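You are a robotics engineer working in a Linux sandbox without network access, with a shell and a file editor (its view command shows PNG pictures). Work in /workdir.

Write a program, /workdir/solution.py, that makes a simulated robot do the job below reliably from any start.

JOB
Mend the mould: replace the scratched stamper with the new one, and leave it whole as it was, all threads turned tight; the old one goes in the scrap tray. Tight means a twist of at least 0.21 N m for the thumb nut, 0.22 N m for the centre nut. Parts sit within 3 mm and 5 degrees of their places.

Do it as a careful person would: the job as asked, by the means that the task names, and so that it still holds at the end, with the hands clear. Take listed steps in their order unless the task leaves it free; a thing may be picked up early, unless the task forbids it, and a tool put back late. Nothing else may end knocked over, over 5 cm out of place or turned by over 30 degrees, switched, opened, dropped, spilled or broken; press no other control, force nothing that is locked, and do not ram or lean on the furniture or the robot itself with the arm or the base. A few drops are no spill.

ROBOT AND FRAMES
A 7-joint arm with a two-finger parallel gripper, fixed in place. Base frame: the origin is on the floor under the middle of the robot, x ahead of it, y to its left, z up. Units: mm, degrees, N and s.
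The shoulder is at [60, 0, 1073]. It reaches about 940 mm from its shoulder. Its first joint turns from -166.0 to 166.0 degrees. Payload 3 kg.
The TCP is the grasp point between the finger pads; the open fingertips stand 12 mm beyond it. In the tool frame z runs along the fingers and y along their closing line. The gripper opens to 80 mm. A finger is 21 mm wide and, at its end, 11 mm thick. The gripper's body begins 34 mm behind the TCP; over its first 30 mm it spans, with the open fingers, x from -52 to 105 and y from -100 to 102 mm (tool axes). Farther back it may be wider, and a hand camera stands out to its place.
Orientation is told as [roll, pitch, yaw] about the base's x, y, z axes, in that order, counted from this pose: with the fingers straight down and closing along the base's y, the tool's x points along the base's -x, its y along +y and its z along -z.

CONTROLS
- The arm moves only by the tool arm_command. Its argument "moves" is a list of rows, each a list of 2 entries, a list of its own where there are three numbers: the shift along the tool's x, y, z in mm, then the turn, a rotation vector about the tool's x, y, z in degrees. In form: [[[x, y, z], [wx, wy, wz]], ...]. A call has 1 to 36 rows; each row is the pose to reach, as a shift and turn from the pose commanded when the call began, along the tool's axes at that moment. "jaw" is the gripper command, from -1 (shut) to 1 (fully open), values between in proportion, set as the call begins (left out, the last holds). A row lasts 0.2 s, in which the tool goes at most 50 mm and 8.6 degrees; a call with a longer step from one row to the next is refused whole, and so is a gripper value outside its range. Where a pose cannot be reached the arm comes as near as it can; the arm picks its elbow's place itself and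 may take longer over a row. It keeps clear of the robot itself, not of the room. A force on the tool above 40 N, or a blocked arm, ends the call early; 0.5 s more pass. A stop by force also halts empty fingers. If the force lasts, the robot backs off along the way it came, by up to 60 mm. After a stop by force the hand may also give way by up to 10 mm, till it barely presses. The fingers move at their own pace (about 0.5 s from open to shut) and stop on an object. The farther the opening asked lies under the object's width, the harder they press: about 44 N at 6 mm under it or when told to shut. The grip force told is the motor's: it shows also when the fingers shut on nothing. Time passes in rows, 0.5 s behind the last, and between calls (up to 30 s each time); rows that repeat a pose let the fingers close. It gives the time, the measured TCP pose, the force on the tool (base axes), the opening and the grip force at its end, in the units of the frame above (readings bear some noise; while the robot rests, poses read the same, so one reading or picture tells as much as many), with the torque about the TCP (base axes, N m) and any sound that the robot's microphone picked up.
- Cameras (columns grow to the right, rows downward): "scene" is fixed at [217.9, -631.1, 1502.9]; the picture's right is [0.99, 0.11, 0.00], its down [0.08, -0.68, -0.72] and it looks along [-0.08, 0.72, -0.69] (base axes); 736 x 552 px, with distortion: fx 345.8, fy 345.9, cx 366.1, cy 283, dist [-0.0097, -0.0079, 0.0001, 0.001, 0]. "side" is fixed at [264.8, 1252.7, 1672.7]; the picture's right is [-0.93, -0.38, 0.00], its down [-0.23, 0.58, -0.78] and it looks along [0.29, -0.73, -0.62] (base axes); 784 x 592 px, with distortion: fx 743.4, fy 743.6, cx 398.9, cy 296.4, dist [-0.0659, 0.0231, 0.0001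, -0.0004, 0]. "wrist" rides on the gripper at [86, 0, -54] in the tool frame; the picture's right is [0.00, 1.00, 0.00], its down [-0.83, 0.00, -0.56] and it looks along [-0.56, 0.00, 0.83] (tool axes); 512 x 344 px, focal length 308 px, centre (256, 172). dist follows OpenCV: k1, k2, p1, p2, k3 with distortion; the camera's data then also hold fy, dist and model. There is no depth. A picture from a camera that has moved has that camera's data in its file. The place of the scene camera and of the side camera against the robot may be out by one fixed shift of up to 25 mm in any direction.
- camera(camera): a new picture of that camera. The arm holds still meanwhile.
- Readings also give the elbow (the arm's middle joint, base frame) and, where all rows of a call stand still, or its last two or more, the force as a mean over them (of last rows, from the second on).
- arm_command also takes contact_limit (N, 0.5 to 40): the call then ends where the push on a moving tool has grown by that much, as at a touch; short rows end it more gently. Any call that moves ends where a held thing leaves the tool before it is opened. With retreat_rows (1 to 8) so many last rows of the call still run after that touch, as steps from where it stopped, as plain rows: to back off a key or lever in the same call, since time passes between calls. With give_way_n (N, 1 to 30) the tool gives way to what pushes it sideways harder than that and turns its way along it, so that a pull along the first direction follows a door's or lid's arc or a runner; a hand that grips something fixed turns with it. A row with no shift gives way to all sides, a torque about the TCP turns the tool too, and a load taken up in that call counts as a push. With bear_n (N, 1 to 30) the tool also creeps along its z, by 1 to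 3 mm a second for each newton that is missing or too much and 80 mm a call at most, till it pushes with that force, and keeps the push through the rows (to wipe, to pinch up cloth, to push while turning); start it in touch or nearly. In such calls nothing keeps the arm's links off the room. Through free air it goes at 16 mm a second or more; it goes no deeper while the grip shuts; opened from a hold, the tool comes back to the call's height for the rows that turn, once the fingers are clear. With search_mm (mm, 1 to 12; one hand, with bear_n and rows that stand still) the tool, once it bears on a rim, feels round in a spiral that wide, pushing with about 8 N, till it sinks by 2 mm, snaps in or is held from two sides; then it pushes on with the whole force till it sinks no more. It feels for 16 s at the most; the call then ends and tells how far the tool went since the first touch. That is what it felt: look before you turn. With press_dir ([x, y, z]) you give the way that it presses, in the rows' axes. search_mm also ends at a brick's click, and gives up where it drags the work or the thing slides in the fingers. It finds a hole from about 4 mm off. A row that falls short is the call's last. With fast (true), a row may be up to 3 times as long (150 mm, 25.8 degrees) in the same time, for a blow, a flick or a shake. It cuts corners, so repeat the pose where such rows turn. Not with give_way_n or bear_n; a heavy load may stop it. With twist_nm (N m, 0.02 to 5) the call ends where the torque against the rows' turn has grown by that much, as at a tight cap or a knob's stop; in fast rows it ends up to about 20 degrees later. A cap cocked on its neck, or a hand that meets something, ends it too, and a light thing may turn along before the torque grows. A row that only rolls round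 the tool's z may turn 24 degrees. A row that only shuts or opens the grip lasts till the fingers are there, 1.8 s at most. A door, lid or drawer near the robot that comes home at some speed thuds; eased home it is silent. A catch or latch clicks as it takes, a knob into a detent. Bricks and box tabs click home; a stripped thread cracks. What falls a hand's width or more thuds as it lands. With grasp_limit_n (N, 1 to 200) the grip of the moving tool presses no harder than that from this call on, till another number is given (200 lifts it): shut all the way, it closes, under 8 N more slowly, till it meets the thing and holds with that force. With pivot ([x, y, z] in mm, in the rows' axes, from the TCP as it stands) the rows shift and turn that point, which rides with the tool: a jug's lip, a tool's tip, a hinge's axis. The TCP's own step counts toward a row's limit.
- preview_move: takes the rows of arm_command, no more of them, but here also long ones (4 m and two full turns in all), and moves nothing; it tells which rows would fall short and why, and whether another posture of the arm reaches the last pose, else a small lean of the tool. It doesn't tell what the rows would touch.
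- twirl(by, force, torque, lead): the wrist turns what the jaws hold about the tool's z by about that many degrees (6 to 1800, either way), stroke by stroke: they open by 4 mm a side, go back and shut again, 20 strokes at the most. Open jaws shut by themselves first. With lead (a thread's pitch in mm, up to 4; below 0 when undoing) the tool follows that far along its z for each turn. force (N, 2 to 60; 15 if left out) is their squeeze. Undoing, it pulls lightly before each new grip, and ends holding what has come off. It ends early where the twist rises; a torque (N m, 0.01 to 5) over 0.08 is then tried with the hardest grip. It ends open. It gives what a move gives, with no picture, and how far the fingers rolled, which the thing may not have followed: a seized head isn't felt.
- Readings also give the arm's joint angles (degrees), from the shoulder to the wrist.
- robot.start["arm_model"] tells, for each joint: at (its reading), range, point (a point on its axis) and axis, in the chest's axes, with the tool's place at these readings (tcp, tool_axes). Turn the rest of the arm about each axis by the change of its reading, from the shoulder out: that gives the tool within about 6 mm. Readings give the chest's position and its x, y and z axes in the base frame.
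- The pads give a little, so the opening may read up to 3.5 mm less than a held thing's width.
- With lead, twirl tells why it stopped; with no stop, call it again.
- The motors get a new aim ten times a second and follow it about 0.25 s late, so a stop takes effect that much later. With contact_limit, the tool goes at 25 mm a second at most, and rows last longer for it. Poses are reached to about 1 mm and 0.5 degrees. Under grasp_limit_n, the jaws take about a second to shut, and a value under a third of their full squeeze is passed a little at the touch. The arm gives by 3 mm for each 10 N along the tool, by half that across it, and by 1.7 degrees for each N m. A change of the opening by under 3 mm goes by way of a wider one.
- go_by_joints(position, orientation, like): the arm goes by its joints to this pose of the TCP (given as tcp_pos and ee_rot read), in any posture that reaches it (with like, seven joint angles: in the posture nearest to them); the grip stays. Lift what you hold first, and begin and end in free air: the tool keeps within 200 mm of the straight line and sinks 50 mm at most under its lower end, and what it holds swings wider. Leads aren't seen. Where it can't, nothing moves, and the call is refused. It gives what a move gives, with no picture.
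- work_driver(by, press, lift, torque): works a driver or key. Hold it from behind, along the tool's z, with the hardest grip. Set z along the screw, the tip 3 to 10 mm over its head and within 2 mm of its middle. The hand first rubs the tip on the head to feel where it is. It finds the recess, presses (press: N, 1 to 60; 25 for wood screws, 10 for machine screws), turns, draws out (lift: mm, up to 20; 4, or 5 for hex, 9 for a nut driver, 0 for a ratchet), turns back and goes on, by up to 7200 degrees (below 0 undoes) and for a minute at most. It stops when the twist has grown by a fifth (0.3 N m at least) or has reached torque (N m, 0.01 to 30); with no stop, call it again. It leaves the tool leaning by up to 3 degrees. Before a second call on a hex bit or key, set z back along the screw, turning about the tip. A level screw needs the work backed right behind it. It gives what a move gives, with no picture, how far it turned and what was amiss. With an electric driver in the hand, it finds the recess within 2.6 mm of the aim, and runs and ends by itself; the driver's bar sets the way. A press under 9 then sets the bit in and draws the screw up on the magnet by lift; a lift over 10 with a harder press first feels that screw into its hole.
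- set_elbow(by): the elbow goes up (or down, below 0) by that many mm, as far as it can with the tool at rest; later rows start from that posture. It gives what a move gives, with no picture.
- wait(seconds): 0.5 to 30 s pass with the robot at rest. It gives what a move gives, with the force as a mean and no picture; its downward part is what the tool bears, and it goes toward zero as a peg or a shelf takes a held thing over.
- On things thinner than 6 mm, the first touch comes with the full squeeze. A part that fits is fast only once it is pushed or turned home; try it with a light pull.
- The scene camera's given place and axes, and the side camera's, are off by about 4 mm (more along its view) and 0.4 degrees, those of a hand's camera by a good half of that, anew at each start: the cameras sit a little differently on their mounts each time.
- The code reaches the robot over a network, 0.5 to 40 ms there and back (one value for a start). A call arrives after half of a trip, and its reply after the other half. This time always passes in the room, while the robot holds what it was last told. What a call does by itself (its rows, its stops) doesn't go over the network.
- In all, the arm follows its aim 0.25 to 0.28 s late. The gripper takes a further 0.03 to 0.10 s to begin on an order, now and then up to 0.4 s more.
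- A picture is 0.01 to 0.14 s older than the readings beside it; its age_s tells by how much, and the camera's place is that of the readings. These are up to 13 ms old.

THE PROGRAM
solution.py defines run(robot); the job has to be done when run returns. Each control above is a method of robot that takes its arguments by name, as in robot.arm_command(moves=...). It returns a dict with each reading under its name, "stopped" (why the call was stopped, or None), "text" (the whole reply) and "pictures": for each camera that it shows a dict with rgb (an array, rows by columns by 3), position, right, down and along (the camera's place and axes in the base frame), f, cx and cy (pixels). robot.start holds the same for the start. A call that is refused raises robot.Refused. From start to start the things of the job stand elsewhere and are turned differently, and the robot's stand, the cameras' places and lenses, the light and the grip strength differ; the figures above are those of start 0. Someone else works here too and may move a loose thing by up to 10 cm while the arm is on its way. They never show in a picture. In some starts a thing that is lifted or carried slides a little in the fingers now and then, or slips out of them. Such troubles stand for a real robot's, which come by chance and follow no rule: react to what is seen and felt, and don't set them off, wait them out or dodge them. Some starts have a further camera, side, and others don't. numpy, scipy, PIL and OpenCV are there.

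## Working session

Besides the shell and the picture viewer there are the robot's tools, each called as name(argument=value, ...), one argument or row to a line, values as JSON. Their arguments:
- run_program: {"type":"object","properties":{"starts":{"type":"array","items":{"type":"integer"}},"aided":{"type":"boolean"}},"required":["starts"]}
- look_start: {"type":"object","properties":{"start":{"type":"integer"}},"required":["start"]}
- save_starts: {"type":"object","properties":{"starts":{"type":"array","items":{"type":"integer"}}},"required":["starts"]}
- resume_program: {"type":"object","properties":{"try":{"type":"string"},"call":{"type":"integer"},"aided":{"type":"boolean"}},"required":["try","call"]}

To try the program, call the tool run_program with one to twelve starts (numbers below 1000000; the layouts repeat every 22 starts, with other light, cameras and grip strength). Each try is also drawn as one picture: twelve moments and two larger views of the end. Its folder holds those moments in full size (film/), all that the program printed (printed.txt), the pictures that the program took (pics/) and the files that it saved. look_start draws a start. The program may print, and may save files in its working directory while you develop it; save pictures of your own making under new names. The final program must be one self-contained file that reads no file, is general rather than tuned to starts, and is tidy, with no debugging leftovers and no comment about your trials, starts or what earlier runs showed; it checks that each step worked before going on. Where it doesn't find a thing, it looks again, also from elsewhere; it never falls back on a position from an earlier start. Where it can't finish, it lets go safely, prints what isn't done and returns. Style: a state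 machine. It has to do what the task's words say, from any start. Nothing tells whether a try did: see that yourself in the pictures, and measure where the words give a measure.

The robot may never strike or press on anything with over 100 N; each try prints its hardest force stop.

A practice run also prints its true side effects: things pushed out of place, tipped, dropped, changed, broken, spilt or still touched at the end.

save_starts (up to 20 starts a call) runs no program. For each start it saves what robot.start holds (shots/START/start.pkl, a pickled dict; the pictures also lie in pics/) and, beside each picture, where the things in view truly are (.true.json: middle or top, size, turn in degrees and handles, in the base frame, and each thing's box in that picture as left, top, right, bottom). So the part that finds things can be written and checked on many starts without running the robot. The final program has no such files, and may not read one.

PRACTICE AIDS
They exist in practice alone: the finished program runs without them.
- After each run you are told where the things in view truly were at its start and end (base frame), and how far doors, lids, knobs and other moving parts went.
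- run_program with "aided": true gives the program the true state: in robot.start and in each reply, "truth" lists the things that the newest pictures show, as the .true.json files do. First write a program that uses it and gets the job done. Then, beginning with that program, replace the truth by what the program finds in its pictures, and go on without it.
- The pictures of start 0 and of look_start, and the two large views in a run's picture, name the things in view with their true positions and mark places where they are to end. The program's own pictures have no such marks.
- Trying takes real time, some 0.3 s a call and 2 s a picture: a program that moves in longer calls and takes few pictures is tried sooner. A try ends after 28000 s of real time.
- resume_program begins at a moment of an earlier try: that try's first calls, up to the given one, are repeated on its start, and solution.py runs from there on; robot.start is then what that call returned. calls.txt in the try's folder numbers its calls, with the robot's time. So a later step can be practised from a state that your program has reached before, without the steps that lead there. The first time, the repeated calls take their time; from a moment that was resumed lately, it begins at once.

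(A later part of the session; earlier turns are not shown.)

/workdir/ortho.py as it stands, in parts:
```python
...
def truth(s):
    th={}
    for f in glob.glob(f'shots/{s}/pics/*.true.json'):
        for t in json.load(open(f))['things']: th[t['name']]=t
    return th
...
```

```bash
cd /workdir && ls && cat src/a_base.py && cat src/dev_head.py
```

```text
ba.py
ba2.py
e.py
lay.py
mos.py
ortho.py
pics
runs
shots
solution.py
src
start0
xlib.py
"""Mend the mould: swap the scratched stamper for the new one and build the mould up again.

The job is a state machine (class Job). All places come from the pictures; the constants are
the dimensions of the robot and of the parts. Units: mm, degrees, N, N m.
"""
import re
from dataclasses import dataclass, field

import cv2
import numpy as np
from scipy.ndimage import map_coordinates
from scipy.spatial.transform import Rotation


class Trouble(Exception):
    """A step did not work; it may be tried again."""


class Dropped(Trouble):
    """The held part has left the fingers."""


class GiveUp(Exception):
    """The job cannot be finished."""


# ---------------------------------------------------------------- geometry

UP = np.array([0.0, 0.0, 1.0])
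FINGERS_DOWN = np.diag([-1.0, 1.0, -1.0])
SHOULDER = np.array([60.0, 0.0, 1073.0])
WRIST_REACH = (235.0, 719.0)    # least and greatest distance from the shoulder to the wrist
WRIST_BACK, WRIST_ASIDE = 207.0, 88.0   # from the TCP to the wrist, along and across the tool
ROLL_RANGE = (-100.0, 190.0)    # the tool's yaw against the arm's bearing that the last joint allows


def norm(v):
    return np.linalg.norm(v, axis=-1)


def turn(vector):
    return Rotation.from_rotvec(vector, degrees=True).as_matrix()


def turn_z(angle):
    return turn(np.multiply.outer(angle, UP))


def turn_vector(rot):
    return Rotation.from_matrix(rot).as_rotvec(degrees=True)


def wrap(angle, lowest=-180.0, period=360.0):
    return (angle - lowest) % period + lowest


def direction(angle):
    a = np.radians(angle)
    return np.stack([np.cos(a), np.sin(a), np.zeros_like(a)], axis=-1)


def angle_of(v):
    return np.degrees(np.arctan2(v[..., 1], v[..., 0]))


def at_height(pos, z):
    return np.array([pos[0], pos[1], z])


def apart(a, b):
    """The level distance between places."""
    return norm(np.asarray(a)[..., :2] - np.asarray(b)[..., :2])


def bearing(pos):
    return angle_of(pos - SHOULDER)


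def tilt_of(rot):
    return np.degrees(np.arccos(min(1.0, abs(rot[2, 2]))))


def tool_rotation(yaw, lean=0.0):
    """Fingers down, turned by yaw; lean tips them forward, away from the hand camera."""
    return turn_z(yaw) @ turn([0.0, -lean, 0.0]) @ FINGERS_DOWN


def tool_yaw(rot):
    return angle_of(rot[:, 1]) - 90.0


def tool_roll(pos, rot):
    return wrap(tool_yaw(rot) - bearing(pos), np.mean(ROLL_RANGE) - 180.0)


def reachable(pos, rot, margin=8.0):
    to_wrist = pos - WRIST_BACK * rot[:, 2] - SHOULDER
    along = to_wrist @ rot[:, 2]
    distance = np.hypot(norm(to_wrist - along * rot[:, 2]) - WRIST_ASIDE, along)
    return (WRIST_REACH[0] < distance < WRIST_REACH[1] - margin
            and ROLL_RANGE[0] <= tool_roll(pos, rot) <= ROLL_RANGE[1])


# ---------------------------------------------------------------- the arm

ROW_TIME, MAX_ROWS = 0.2, 36
MAX_TURN, MAX_ROLL = 8.0, 23.0  # for each row
HARDEST = 200
READING_VARIANCE = 0.65 ** 2


class Arm:
    """Moves the tool to poses in the base frame.

    The arm follows its commanded pose more closely than single readings tell, so that pose is
    carried along from call to call, and the readings are averaged into it.
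    """

    def __init__(self, robot):
        self.robot = robot
        self.reading = robot.start
        self.held_width = None
        self.restart_estimate()

    @property
    def width(self):
        return self.reading["gripper_width"]

    def measured(self):
        rot = Rotation.from_euler("xyz", self.reading["ee_rot"], degrees=True).as_matrix()
        return np.array(self.reading["tcp_pos"], float), rot @ FINGERS_DOWN

    def restart_estimate(self):
        self.pos, self.rot = self.measured()
        self.variance = READING_VARIANCE * np.eye(3)
        self.samples = 1

    def fuse_reading(self):
        pos, rot = self.measured()
        if norm(pos - self.pos) > 4.0 or norm(turn_vector(self.rot.T @ rot)) > 1.5:
            return self.restart_estimate()
        gain = self.variance @ np.linalg.inv(self.variance + READING_VARIANCE * np.eye(3))
        self.pos = self.pos + gain @ (pos - self.pos)
        self.variance = self.variance - gain @ self.variance + 1e-3 * np.eye(3)
        self.samples = min(self.samples + 1, 20)
        self.rot = self.rot @ turn(turn_vector(self.rot.T @ rot) / self.samples)

    def send(self, poses, bound=False, **options):
        """Runs rows given as poses, and tells whether a touch or a twist ended them early.

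        bound says that the hand grips something fixed, so that its readings are strained.
        """
        rows, before = [], np.zeros(3)
        for pos, rot in poses:
            vector = turn_vector(self.rot.T @ rot)
            if norm(vector - before) > 180.0:
                vector = vector * (1.0 - 360.0 / norm(vector))
            rows.append([(self.rot.T @ (pos - self.pos)).round(4).tolist(), vector.round(4).tolist()])
            before = vector
        last, start = self.reading, self.pos
        self.reading = self.robot.arm_command(moves=rows, **options)
        text, stopped = self.reading["text"], self.reading["stopped"]
        way = poses[-1][0] - start
        if stopped and "on the row's line" in text and norm(way) > 1.0 and norm(before) < 1.0:
            way = way / norm(way)
            self.pos = start + way * ((self.measured()[0] - start) @ way)
            self.variance = self.variance + READING_VARIANCE * np.outer(way, way)
        elif stopped or "out of reach" in text or {"bear_n", "give_way_n"} & set(options):
            self.restart_estimate()
        else:
            self.pos, self.rot = poses[-1]
            if not bound and norm(np.subtract(self.reading["tcp_pos"], last["tcp_pos"])) > 0.3:
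                self.fuse_reading()
        if self.held_width and ("left the tool" in text or self.width < self.held_width - 5.0):
            self.held_width = None
            raise Dropped("the part has slipped out of the fingers")
        if stopped and not re.search("as much as was asked|by the amount asked", text):
            raise Trouble(f"the arm was stopped: {stopped}")
        if "out of reach" in text and norm(self.pos - poses[-1][0]) > 3.0 and not stopped:
            raise Trouble("a pose was out of reach")
        return bool(stopped)

    def move(self, pos, rot=None, speed=220.0, **options):
        """Goes straight to a pose, turning the way round that the last joint allows."""
        rot = self.rot if rot is None else rot
        start, yaw = self.pos, tool_yaw(self.rot)
        swing = wrap(bearing(pos) - bearing(start)) + tool_roll(pos, rot) - tool_roll(start, self.rot)
        slant = turn_z(-yaw) @ self.rot
        change = turn_vector(slant.T @ turn_z(-yaw - swing) @ rot)
        count = max(1, int(np.ceil(max(norm(pos - start) / (speed * ROW_TIME),
                                       (abs(swing) + norm(change)) / MAX_TURN))))
        steps = np.ones(count) if count < 3 or speed < 60 else np.r_[0.4, np.ones(count - 1), 0.45, 0.15]
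        poses = [(start + t * (pos - start), turn_z(yaw + t * swing) @ slant @ turn(t * change))
                 for t in np.cumsum(steps) / steps.sum()]
        for first in range(0, len(poses), MAX_ROWS):
            if self.send(poses[first:first + MAX_ROWS], **options):
                return True
        return False

    def rise(self, z, **options):
        if self.pos[2] < z - 0.5:
            return self.move(at_height(self.pos, z), **options)
        return False

    def feel(self, z, force=4.0, speed=6.0, **options):
        """Goes slowly straight up or down to a height; true if it met something on the way."""
        return self.move(at_height(self.pos, z), speed=speed, contact_limit=force, **options)

    def spin(self, angle, axis_at=None, lead=0.0, step=MAX_ROLL, pause=0, **options):
        """Turns clockwise about an upright axis, sinking by lead for each turn."""
        axis_at = self.pos if axis_at is None else axis_at
        rolls = tilt_of(self.rot) < 0.01 and apart(axis_at, self.pos) < 0.01
        count = int(np.ceil(abs(angle) / min(step, MAX_ROLL if rolls else MAX_TURN)))
        poses = [(self.pos, self.rot)] * pause
        for a in np.linspace(0.0, angle, count + 1)[1:]:
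            poses.append((axis_at + turn_z(-a) @ (self.pos - axis_at) - UP * lead * a / 360.0,
                          turn_z(-a) @ self.rot))
        for first in range(0, len(poses), MAX_ROWS):
            if self.send(poses[first:first + MAX_ROWS], **options):
                return True
        return False

    @staticmethod
    def jaw(width):
        return float(np.clip(width / 40.0 - 1.0, -1.0, 1.0))

    def set_jaw(self, width, **options):
        """Works the fingers, and waits till they have come to rest."""
        self.held_width = None
        for _ in range(4):
            before = self.width
            self.send([(self.pos, self.rot)] * 3, bound=True, jaw=self.jaw(width), **options)
            pressing = width == 0 and self.reading["finger_force"] > 10.0
            if abs(self.width - width) < 1.5 or pressing or abs(self.width - before) < 0.2:
                break

    def grip(self, width, force=HARDEST):
        """Shuts the fingers on something that is that wide."""
        self.set_jaw(0, grasp_limit_n=force)
        if not -3.5 < self.width - width < 2.0:
            raise Trouble(f"the fingers hold {self.width:.0f} mm in place of {width:.0f} mm")
        self.held_width = self.width

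# ---- development hooks
import pickle, time
np.set_printoptions(precision=2,suppress=True,linewidth=220)
_LOG=open('log.txt','w')
def log(*a): print(*a,file=_LOG,flush=True)
```

```bash
cd /workdir && cat ba.py && cat ortho.py && cat mos.py && cat e.py && ls runs | head -50
```

```text
import cv2,numpy as np,pickle
from scipy.spatial.transform import Rotation as Rot
from scipy.optimize import least_squares
from scipy.ndimage import map_coordinates
np.set_printoptions(precision=2,suppress=True,linewidth=200)
d=pickle.load(open('runs/006_start0/data.pkl','rb'))
N=np.array([[0,1,0],[-.8290,0,-.5592],[-.5592,0,.8290]]).T; N=Rot.from_matrix(N).as_matrix()
def proj(P,c,R,f=307.9):
    q=(P-c)@R; return q[...,:2]/q[...,2:]*f+[255.5,171.5]
def circ(c,r,a): return np.array(c)+r*np.stack([np.cos(a),np.sin(a),0*a],-1)
nuts=[(618+104*np.cos(a),400+104*np.sin(a)) for a in np.radians([0,120,240])]
def model(g):
    return [((618,400,791),117+g[0],200),((618,400,791),86+g[1],200),((618,400,809),19+g[2],40),((618,400,809),4.2+g[3],24)]+[((*n,815),15+g[4],40) for n in nuts]+[((*n,815),4.2+g[5],24) for n in nuts]
def pts(g,da=0): return np.vstack([circ(c,r,np.arange(n)*2*np.pi/n+da) for c,r,n in model(g)])
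def edges(im,c,R,g,L):
    u=proj(pts(g),c,R); t=proj(pts(g,1e-3),c,R)-u; t/=np.linalg.norm(t,axis=1)[:,None]; n=t[:,::-1]*[1,-1]
    s=np.arange(-L,L+.01,.25); q=u[:,None]+s[None,:,None]*n[:,None]
    pr=np.stack([map_coordinates(im[...,k],[q[...,1],q[...,0]],order=1) for k in range(3)],-1)
    gr=np.linalg.norm(pr[:,4:]-pr[:,:-4],axis=2); k=gr.argmax(1); 
    w=np.clip(gr-0.6*gr.max(1)[:,None],0,None)*(abs(np.arange(gr.shape[1])-k[:,None])<5); o=(w*s[2:-2]).sum(1)/(w.sum(1)+1e-9)
    ok=(gr.max(1)>0.25)&(u[:,0]>5)&(u[:,0]<506)&(u[:,1]>5)&(u[:,1]<338)&~((u[:,1]>255)&(abs(u[:,0]-256)>112))&(k>0)&(k<gr.shape[1]-1)
    return ok,(u+o[:,None]*n),n
ims=[cv2.GaussianBlur(np.sqrt(x[3]['rgb'].astype(np.float32)),(0,0),0.7) for x in d]
def cam(i,m,e=np.zeros(6)):
    p,R=d[i][:2]; R=R@Rot.from_rotvec(e[3:],degrees=True).as_matrix(); p=p+e[:3]
    return p+R@(np.array([86,0,-54])+m[:3]),R@Rot.from_rotvec(m[3:6],degrees=True).as_matrix()@N
x=np.zeros(6+6+3)
for L in (10,8,5,3,2.5,2.5):
    E=[edges(ims[i],*cam(i,x[:6]),x[6:12],L) for i in range(len(d))]
    def res(x): 
        P=pts(x[6:12])+x[12:]
        return np.concatenate([((proj(P,*cam(i,x[:6]))-u)*n).sum(1)[ok] for i,(ok,u,n) in enumerate(E)])
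    if L<6:
        E=[edges(ims[i],cam(i,x[:6])[0]-x[12:],cam(i,x[:6])[1],x[6:12],L) for i in range(len(d))]
    s=least_squares(res,x,loss='cauchy',f_scale=L/6); x=s.x; print(L,x,np.median(abs(s.fun)))
for i in range(len(d)):
    ok,u,n=E[i]; P=pts(x[6:12])+x[12:]
    s=least_squares(lambda e:((proj(P,*cam(i,x[:6],np.r_[e,0,0,0]))-u)*n).sum(1)[ok],np.zeros(3),loss='cauchy',f_scale=.4)
    s2=least_squares(lambda e:((proj(P,*cam(i,x[:6],e))-u)*n).sum(1)[ok],np.zeros(6),loss='cauchy',f_scale=.4)
    print(d[i][0],s.x,'%.2f'%np.median(abs(s.fun)),s2.x,'%.2f'%np.median(abs(s2.fun)))
import cv2,numpy as np,pickle,json,glob
def proj(pic,P):
    q=(P-pic['position'])@np.array([pic['right'],pic['down'],pic['along']]).T
    x,y=q[...,0]/q[...,2],q[...,1]/q[...,2]
    if 'dist' in pic:
        k1,k2,p1,p2,k3=pic['dist'][:5]; r2=x*x+y*y; s=1+k1*r2+k2*r2*r2+k3*r2**3
        x,y=x*s+2*p1*x*y+p2*(r2+2*x*x),y*s+p1*(r2+2*y*y)+2*p2*x*y
    return (x*pic['f']+pic['cx']-.5).astype(np.float32),(y*pic.get('fy',pic['f'])+pic['cy']-.5).astype(np.float32)
def truth(s):
    th={}
    for f in glob.glob(f'shots/{s}/pics/*.true.json'):
        for t in json.load(open(f))['things']: th[t['name']]=t
    return th
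if __name__=='__main__':
  ims=[]
  for s in range(22):
    st=pickle.load(open(f'shots/{s}/start.pkl','rb')); th=truth(s)
    c=np.array(th['centre nut']['centre']); a=np.radians(th['centre nut']['yaw']+90)
    V,U=np.meshgrid(np.arange(600,-900,-4.),np.arange(500,-350,-4.))
    P=np.stack([c[0]+U*np.cos(a)-V*np.sin(a),c[1]+U*np.sin(a)+V*np.cos(a),U*0+740],-1)
    pic=st['pictures']['scene']; im=cv2.remap(pic['rgb'][...,::-1],*proj(pic,P),cv2.INTER_LINEAR)
    for k in range(0,375,25): im[::3,k]=(0,255,255) if k==150 else im[::3,k]//2
    for k in range(0,212,25): im[k,::3]=(0,255,255) if k==125 else im[k,::3]//2
    cv2.putText(im,str(s),(4,16),0,0.55,(0,255,255),1); ims.append(im)
  ims+=[ims[0]*0]*3
  cv2.imwrite('/tmp/a.png',np.vstack([np.hstack(ims[r:r+5]) for r in range(0,25,5)]))
import cv2,numpy as np,glob,sys
# mos.py run idx,idx,.. cols scale [crop x0 y0 x1 y1]
run=sorted(glob.glob('runs/*'))[-1] if sys.argv[1]=='-' else glob.glob(f'runs/{sys.argv[1]}*')[0]
fs=sorted(glob.glob(run+'/pics/*wrist.png'),key=lambda f:int(f.split('/')[-1].split('_')[0]))
idx=eval(sys.argv[2]); cols=int(sys.argv[3]); sc=float(sys.argv[4])
ims=[]
for i in idx:
    im=cv2.imread(fs[i])
    if len(sys.argv)>5: x0,y0,x1,y1=map(int,sys.argv[5:9]); im=im[y0:y1,x0:x1]
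    im=cv2.resize(im,None,fx=sc,fy=sc,interpolation=cv2.INTER_CUBIC if sc>1 else cv2.INTER_AREA)
    cv2.putText(im,f'{i%len(fs)}',(4,16),0,0.55,(0,255,255),1); ims.append(im)
while len(ims)%cols: ims.append(ims[0]*0)
cv2.imwrite('/tmp/a.png',np.vstack([np.hstack(ims[r:r+cols]) for r in range(0,len(ims),cols)])); print(len(fs))
N=turn([0,0,0])
def run(robot):
    arm=Arm(robot); T={t['name']:t for t in robot.start['truth']}; shots=[]
    def snap(tag):
        r=robot.camera(camera='wrist'); shots.append(dict(tag=tag,p=arm.pos.copy(),R=arm.rot.copy(),w=arm.width,pic=r['pictures']['wrist'],truth=r['truth'],meas=arm.measured()))
        pickle.dump(shots,open('shots.pkl','wb')); return {t['name']:t for t in r['truth']}
    def look(c,yaw,lean,dist,tag):
        R=tool_rotation(yaw,lean); ray=R@np.array([-np.sin(np.radians(27)),0,np.cos(np.radians(27))])
        p=c-dist*ray-R@[86,0,-54]
        k=0
        while not reachable(p,R) and k<40: p=p-5*direction(bearing(p)); k+=1
        arm.move(p,R); return snap(tag)
    C=np.array(T['centre nut']['centre'])*[1,1,0]+[0,0,790]; az=bearing(C); u=T['centre nut']['yaw']+90
    look(C,az,0,360,'high')
    for yaw,lean in ((0,22),(-85,0),(0,-22),(90,0),(175,0),(45,0)): look(C,az+yaw,lean,215,'cal')
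    for a,b in ((60,380),(200,0),(60,-300),(60,-550)):
        c=C+a*direction(u)+b*direction(u+90)-50*UP; S=look(c,bearing(c),0,400,'survey'); T.update(S)
    s=np.array(T['stamper']['centre']); s[2]=740; y=bearing(s)
    for rep in range(5):
        try:
            t=look(s+13*UP,y,0,170,'stamper').get('stamper'); log('stamper',s,t['centre'],t['tilt'])
            if t['tilt']>1: break
            s=at_height(t['centre'],740); arm.move(s+50*UP,tool_rotation(y),jaw=0.2); arm.move(s+14.5*UP,speed=60); arm.grip(32)
            arm.move(s+100*UP,speed=80); t=snap('held')['stamper']; log('  held',np.array(t['centre'])-arm.pos,t['tilt'])
            s=C-50*UP+(-30)*direction(u)+(-480 if rep%2==0 else -280)*direction(u+90)
            arm.move(s+100*UP,speed=120); arm.move(s+25*UP,speed=120); t=snap('held2')['stamper']; log('  held2',np.array(t['centre'])-arm.pos,t['tilt'])
            arm.feel(750); arm.set_jaw(48); arm.rise(820)
        except Trouble as e:
            log('  TROUBLE',e,arm.pos); s=at_height(arm.pos,740); arm.set_jaw(60); arm.rise(850)
003_start0
004_start0
005_start0
006_start0
007_start0
008_start0
009_start0
010_start0
011_start0
012_start0
013_start0
014_start0
015_start0
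016_start3
017_start0
017_start21
017_start4
017_start6
017_start7
017_start9
```

View /workdir/start0/pics/000_scene.png

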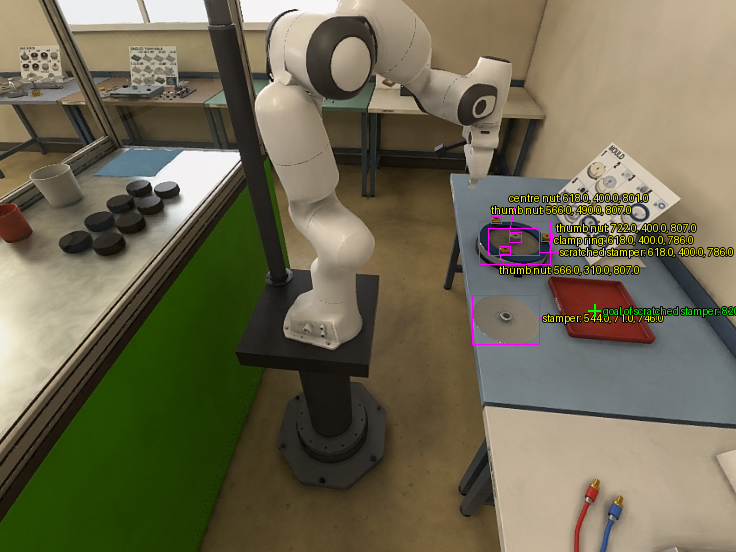

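View /workdir/start0/pics/000_wrist.png

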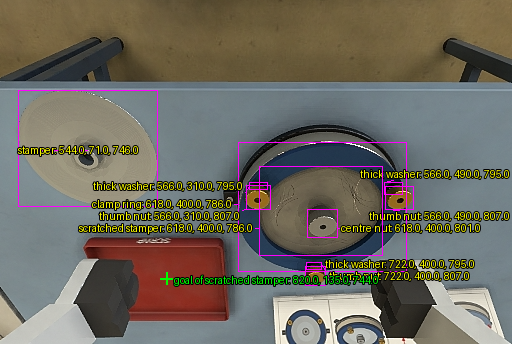

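```bash
cd /workdir && cat > /tmp/m.py <<'E'
import pickle,cv2,numpy as np,sys
sys.path.insert(0,'/workdir')
from ortho import truth
ims=[]
for s in range(22):
    st=pickle.load(open(f'shots/{s}/start.pkl','rb')); th=truth(s)
    im=cv2.resize(st['pictures']['wrist']['rgb'][...,::-1],None,fx=.6,fy=.6,interpolation=cv2.INTER_AREA).copy()
    cv2.putText(im,str(s),(4,16),0,0.55,(0,255,255),1); ims.append(im)
    print(s,np.round(st['tcp_pos']),np.round(st['ee_rot']),np.round(th['centre nut']['centre'][:2]),round(th['centre nut']['yaw']),np.round(th['stamper']['centre'][:2]) if 'stamper' in th else None,np.round(st['pictures']['scene']['position']),np.round(st['chest position'] if 'chest position' in st else st.get('chest_position',0)))
print(st.keys()); print(st['pictures']['wrist'].keys())
ims+=[ims[0]*0]*3
cv2.imwrite('/tmp/a.png',np.vstack([np.hstack(ims[r:r+5]) for r in range(0,25,5)]))
E
python3 /tmp/m.py
```

```text
0 [ 404.  308. 1062.] [ 0. -0.  0.] [618. 400.] -90 [544.  71.] [ 218. -631. 1503.] [1.000e+00 1.000e+00 1.073e+03]
1 [ 212.  430. 1081.] [0. 0. 0.] [468. 450.] -90 [380. 220.] [ 394.  498. 1496.] [  -0.   -0. 1073.]
2 [ 335.  443. 1057.] [0. 0. 0.] [568. 450.] -90 [470. 220.] [ 398. -478. 1507.] [-0.000e+00  1.000e+00  1.074e+03]
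3 [ 425.  363. 1009.] [0. 0. 0.] [618. 400.] -90 [523. 194.] [  66. -632. 1350.] [   0.   -0. 1073.]
4 [ 208.  346. 1088.] [ 0.  0. -0.] [518. 400.] -90 [432. 129.] [  66. -633. 1508.] [   0.   -0. 1073.]
5 [ 446.  -57. 1103.] [ 0.  0. -0.] [518. 400.] -90 [451. 158.] [  47. -628. 1508.] [   0.    0. 1074.]
6 [ 439.  114. 1072.] [0. 0. 0.] [568. 550.] -90 [496. 336.] [ 228.  495. 1496.] [   0.    0. 1074.]
7 [ 297. -321. 1115.] [0. 0. 0.] [ 500. -468.] -180 [ 221. -425.] [ 225. -643. 1496.] [-1.000e+00  0.000e+00  1.072e+03]
8 [  61.  378. 1061.] [ 0.  0. -0.] [468. 550.] -90 [366. 309.] [ 404. -477. 1349.] [   0.    0. 1074.]
9 [ 389.  404. 1060.] [0. 0. 0.] [468. 550.] -90 [380. 264.] [ 234. -487. 1343.] [0.000e+00 1.000e+00 1.073e+03]
10 [ 386.   58. 1115.] [-0.  0.  0.] [568. 500.] -90 [483. 286.] [ 219.  488. 1497.] [-1.000e+00 -0.000e+00  1.072e+03]
11 [ 436.  211. 1080.] [-0.  0.  0.] [568. 450.] -90 [500. 227.] [ 416.  639. 1344.] [   0.   -0. 1074.]
12 [ 429.  -32. 1026.] [0. 0. 0.] [618. 350.] -90 [570.  32.] [ 238.  640. 1345.] [1.000e+00 0.000e+00 1.072e+03]
13 [ 418. -117. 1087.] [0. 0. 0.] [618. 400.] -90 [569. 157.] [ 396.  632. 1503.] [   0.   -0. 1073.]
14 [ 375.  -30. 1069.] [-0.  0.  0.] [468. 500.] -90 [418. 250.] [  69. -634. 1354.] [  -0.    0. 1073.]
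15 [ 367.  325. 1067.] [0. 0. 0.] [618. 350.] -90 [543.  84.] [  56. -478. 1348.] [   0.   -0. 1074.]
16 [ 477.  -42. 1068.] [-0.  0.  0.] [568. 450.] -90 [488. 214.] [ 405.  636. 1500.] [-1.000e+00  1.000e+00  1.073e+03]
17 [ 466.  133. 1052.] [ 0.  0. -0.] [518. 350.] -90 [449. 103.] [ 398.  635. 1500.] [1.000e+00 1.000e+00 1.072e+03]
18 [ 178.  400. 1109.] [0. 0. 0.] [618. 400.] -90 [554. 161.] [ 219. -479. 1505.] [-0.000e+00 -1.000e+00  1.072e+03]
19 [ 457.   34. 1083.] [0. 0. 0.] [568. 400.] -90 [496. 182.] [ 395.  489. 1338.] [-0.000e+00 -1.000e+00  1.073e+03]
20 [ 419.  175. 1105.] [ 0.  0. -0.] [468. 500.] -90 [431. 239.] [ 397.  495. 1496.] [   0.    0. 1073.]
21 [ 388.  404. 1035.] [0. 0. 0.] [668. 350.] -90 [616.  39.] [ 236. -486. 1346.] [ 1.000e+00 -1.000e+00  1.073e+03]
dict_keys(['stopped', 'text', 'time', 'tcp_pos', 'ee_rot', 'force', 'ft_torque', 'gripper_width', 'finger_force', 'joint angles', 'elbow', 'chest position', 'chest axes', 'pictures'])
dict_keys(['position', 'right', 'down', 'along', 'f', 'cx', 'cy', 'age_s', 'rgb'])
```

View /tmp/a.png

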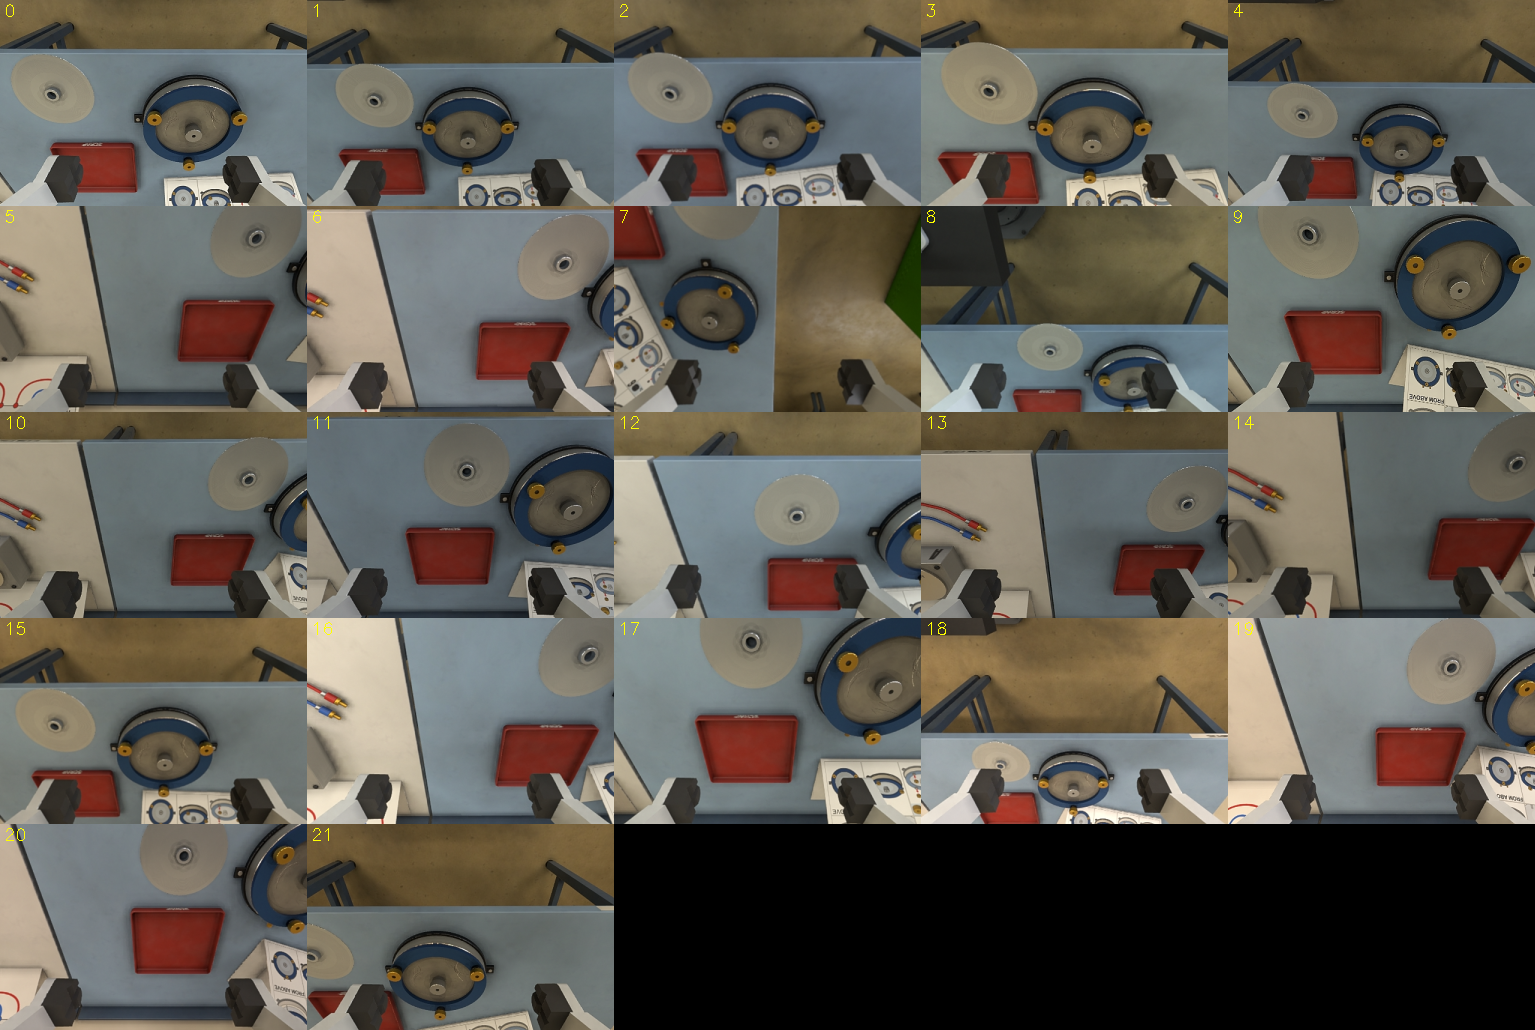

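```bash
cd /workdir && cat > vw.py <<'E'
import pickle,cv2,numpy as np,sys,glob
# vw.py run idx cols scale
def load(run): return pickle.load(open(glob.glob(f'/workdir/runs/{run}*/shots.pkl')[0],'rb'))
def mosaic(ims,cols,out='/tmp/a.png'):
    h=max(i.shape[0] for i in ims); w=max(i.shape[1] for i in ims)
    ims=[np.pad(i if i.ndim==3 else np.dstack([i]*3),((0,h-i.shape[0]),(0,w-i.shape[1]),(0,0))) for i in ims]
    while len(ims)%cols: ims.append(ims[0]*0)
    cv2.imwrite(out,np.vstack([np.hstack(ims[r:r+cols]) for r in range(0,len(ims),cols)]))
def label(im,t):
    im=np.ascontiguousarray(im); cv2.putText(im,str(t),(4,16),0,0.5,(0,255,255),1); return im
if __name__=='__main__':
    S=load(sys.argv[1]); idx=eval(sys.argv[2]) if sys.argv[2]!='all' else range(len(S)); sc=float(sys.argv[4])
    mosaic([label(cv2.resize(S[i]['pic']['rgb'][...,::-1],None,fx=sc,fy=sc,interpolation=cv2.INTER_AREA if sc<1 else cv2.INTER_CUBIC),f"{i} {S[i]['tag']}") for i in idx],int(sys.argv[3]))
E
python3 vw.py 017_start9 'range(16)' 4 0.75; python3 vw.py 013_start0 all 6 0.5 && cp /tmp/a.png /tmp/b.png;  python3 vw.py 017_start9 'range(16)' 4 0.75
```

```text
(no output)
```

View /tmp/a.png

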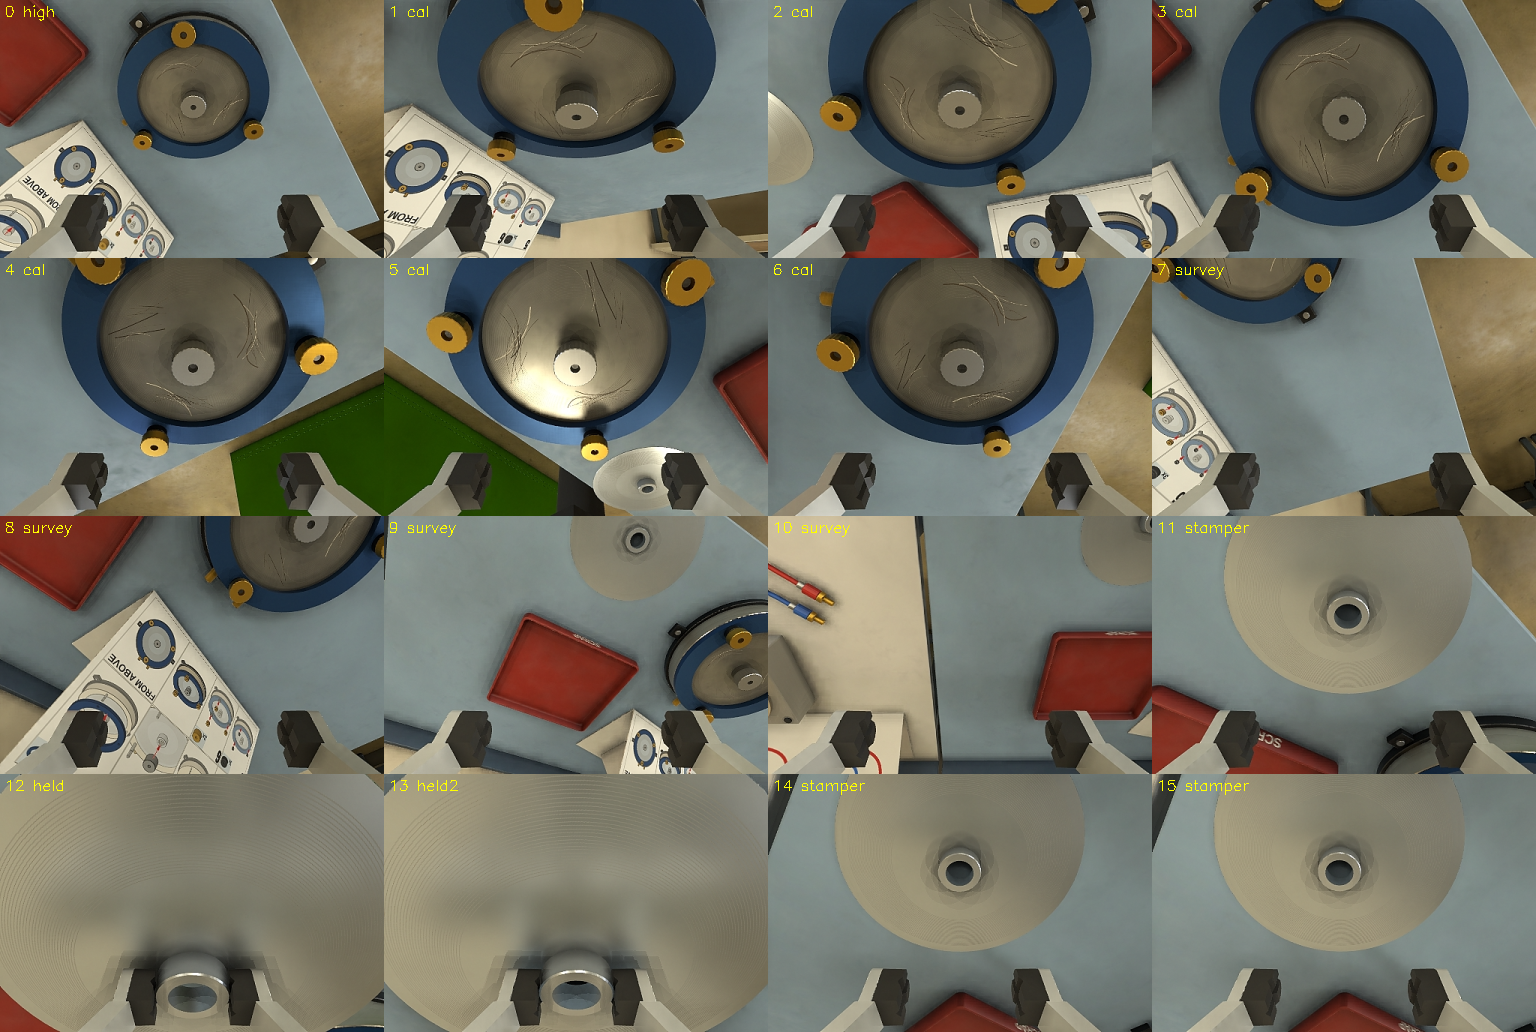

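View /tmp/b.png

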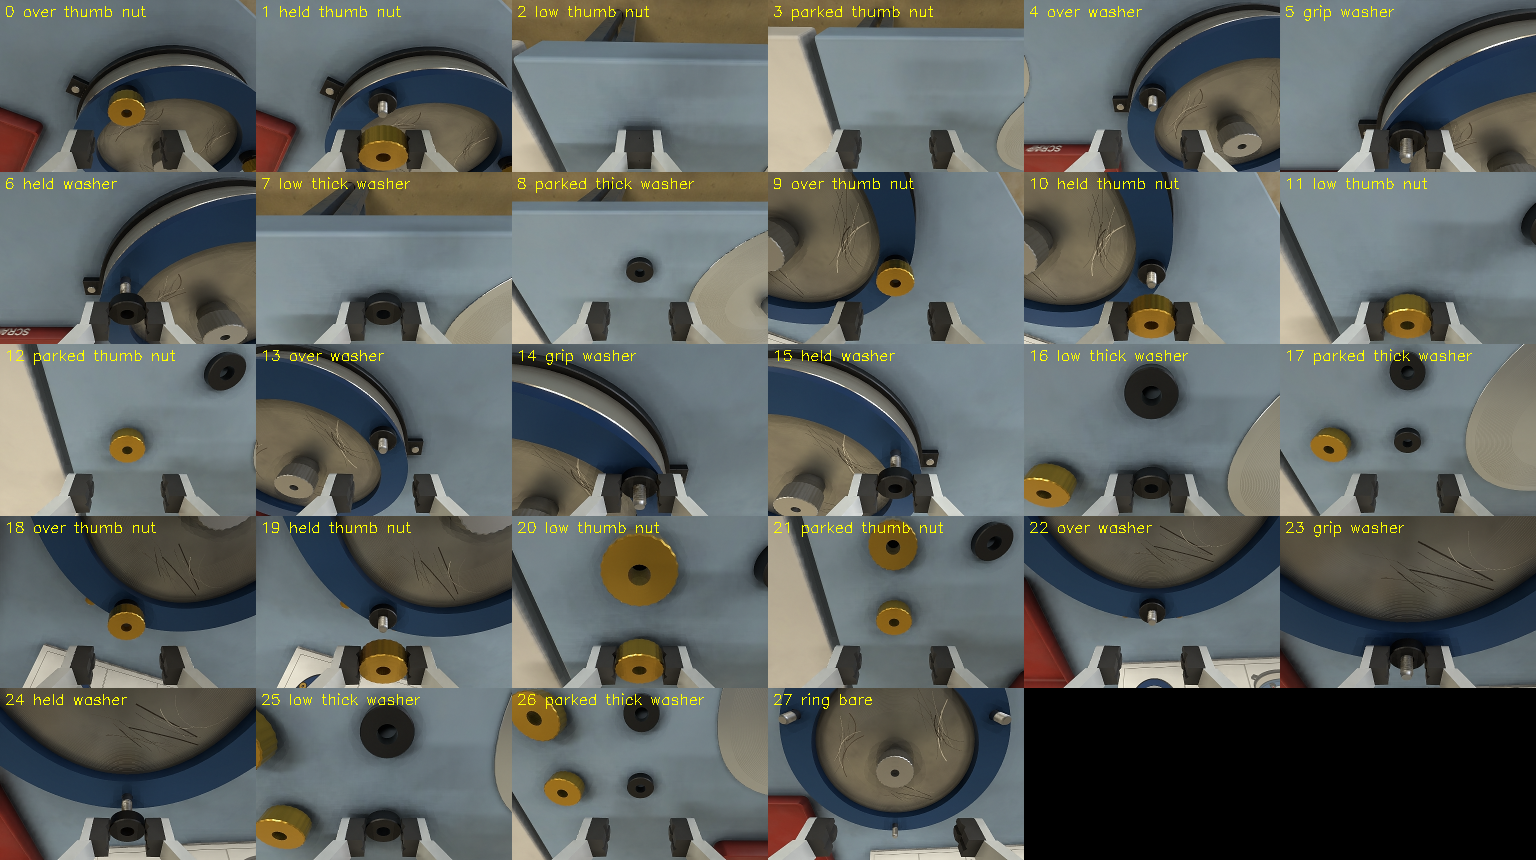

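```bash
cd /workdir && python3 vw.py 014_start0 all 4 0.7; python3 - <<'E'
import sys; sys.path.insert(0,'/workdir')
from vw import *
S=load('014_start0')
print(S[0].keys()); print(S[0]['truth'][0]); print({k:v for k,v in S[0]['pic'].items() if k!='rgb'})
print(len(load('015_start0')),[s['tag'] for s in load('015_start0')])
E
```

```text
dict_keys(['tag', 'p', 'R', 'pic', 'truth', 'read'])
{'name': 'stamper', 'centre': [544.0, 71.0, 746.0], 'size': [188.0, 188.0, 13.0], 'yaw': -151.0, 'tilt': 0, 'foot_top_z': [740.0, 753.0]}
{'position': array([596.5, 268.9, 919.9]), 'right': array([-7.673e-01, -6.413e-01, -1.000e-04]), 'down': array([-0.5287,  0.6325,  0.566 ]), 'along': array([-0.3629,  0.4343, -0.8244]), 'f': 307.9, 'cx': 256.0, 'cy': 172.0, 'age_s': 0.042}
13 ['held ring level', 'carry0', 'carry1', 'carry0', 'carry1', 'carry0', 'carry1', 'carry0', 'carry1', 'carry0', 'carry1', 'carry0', 'carry1']
```

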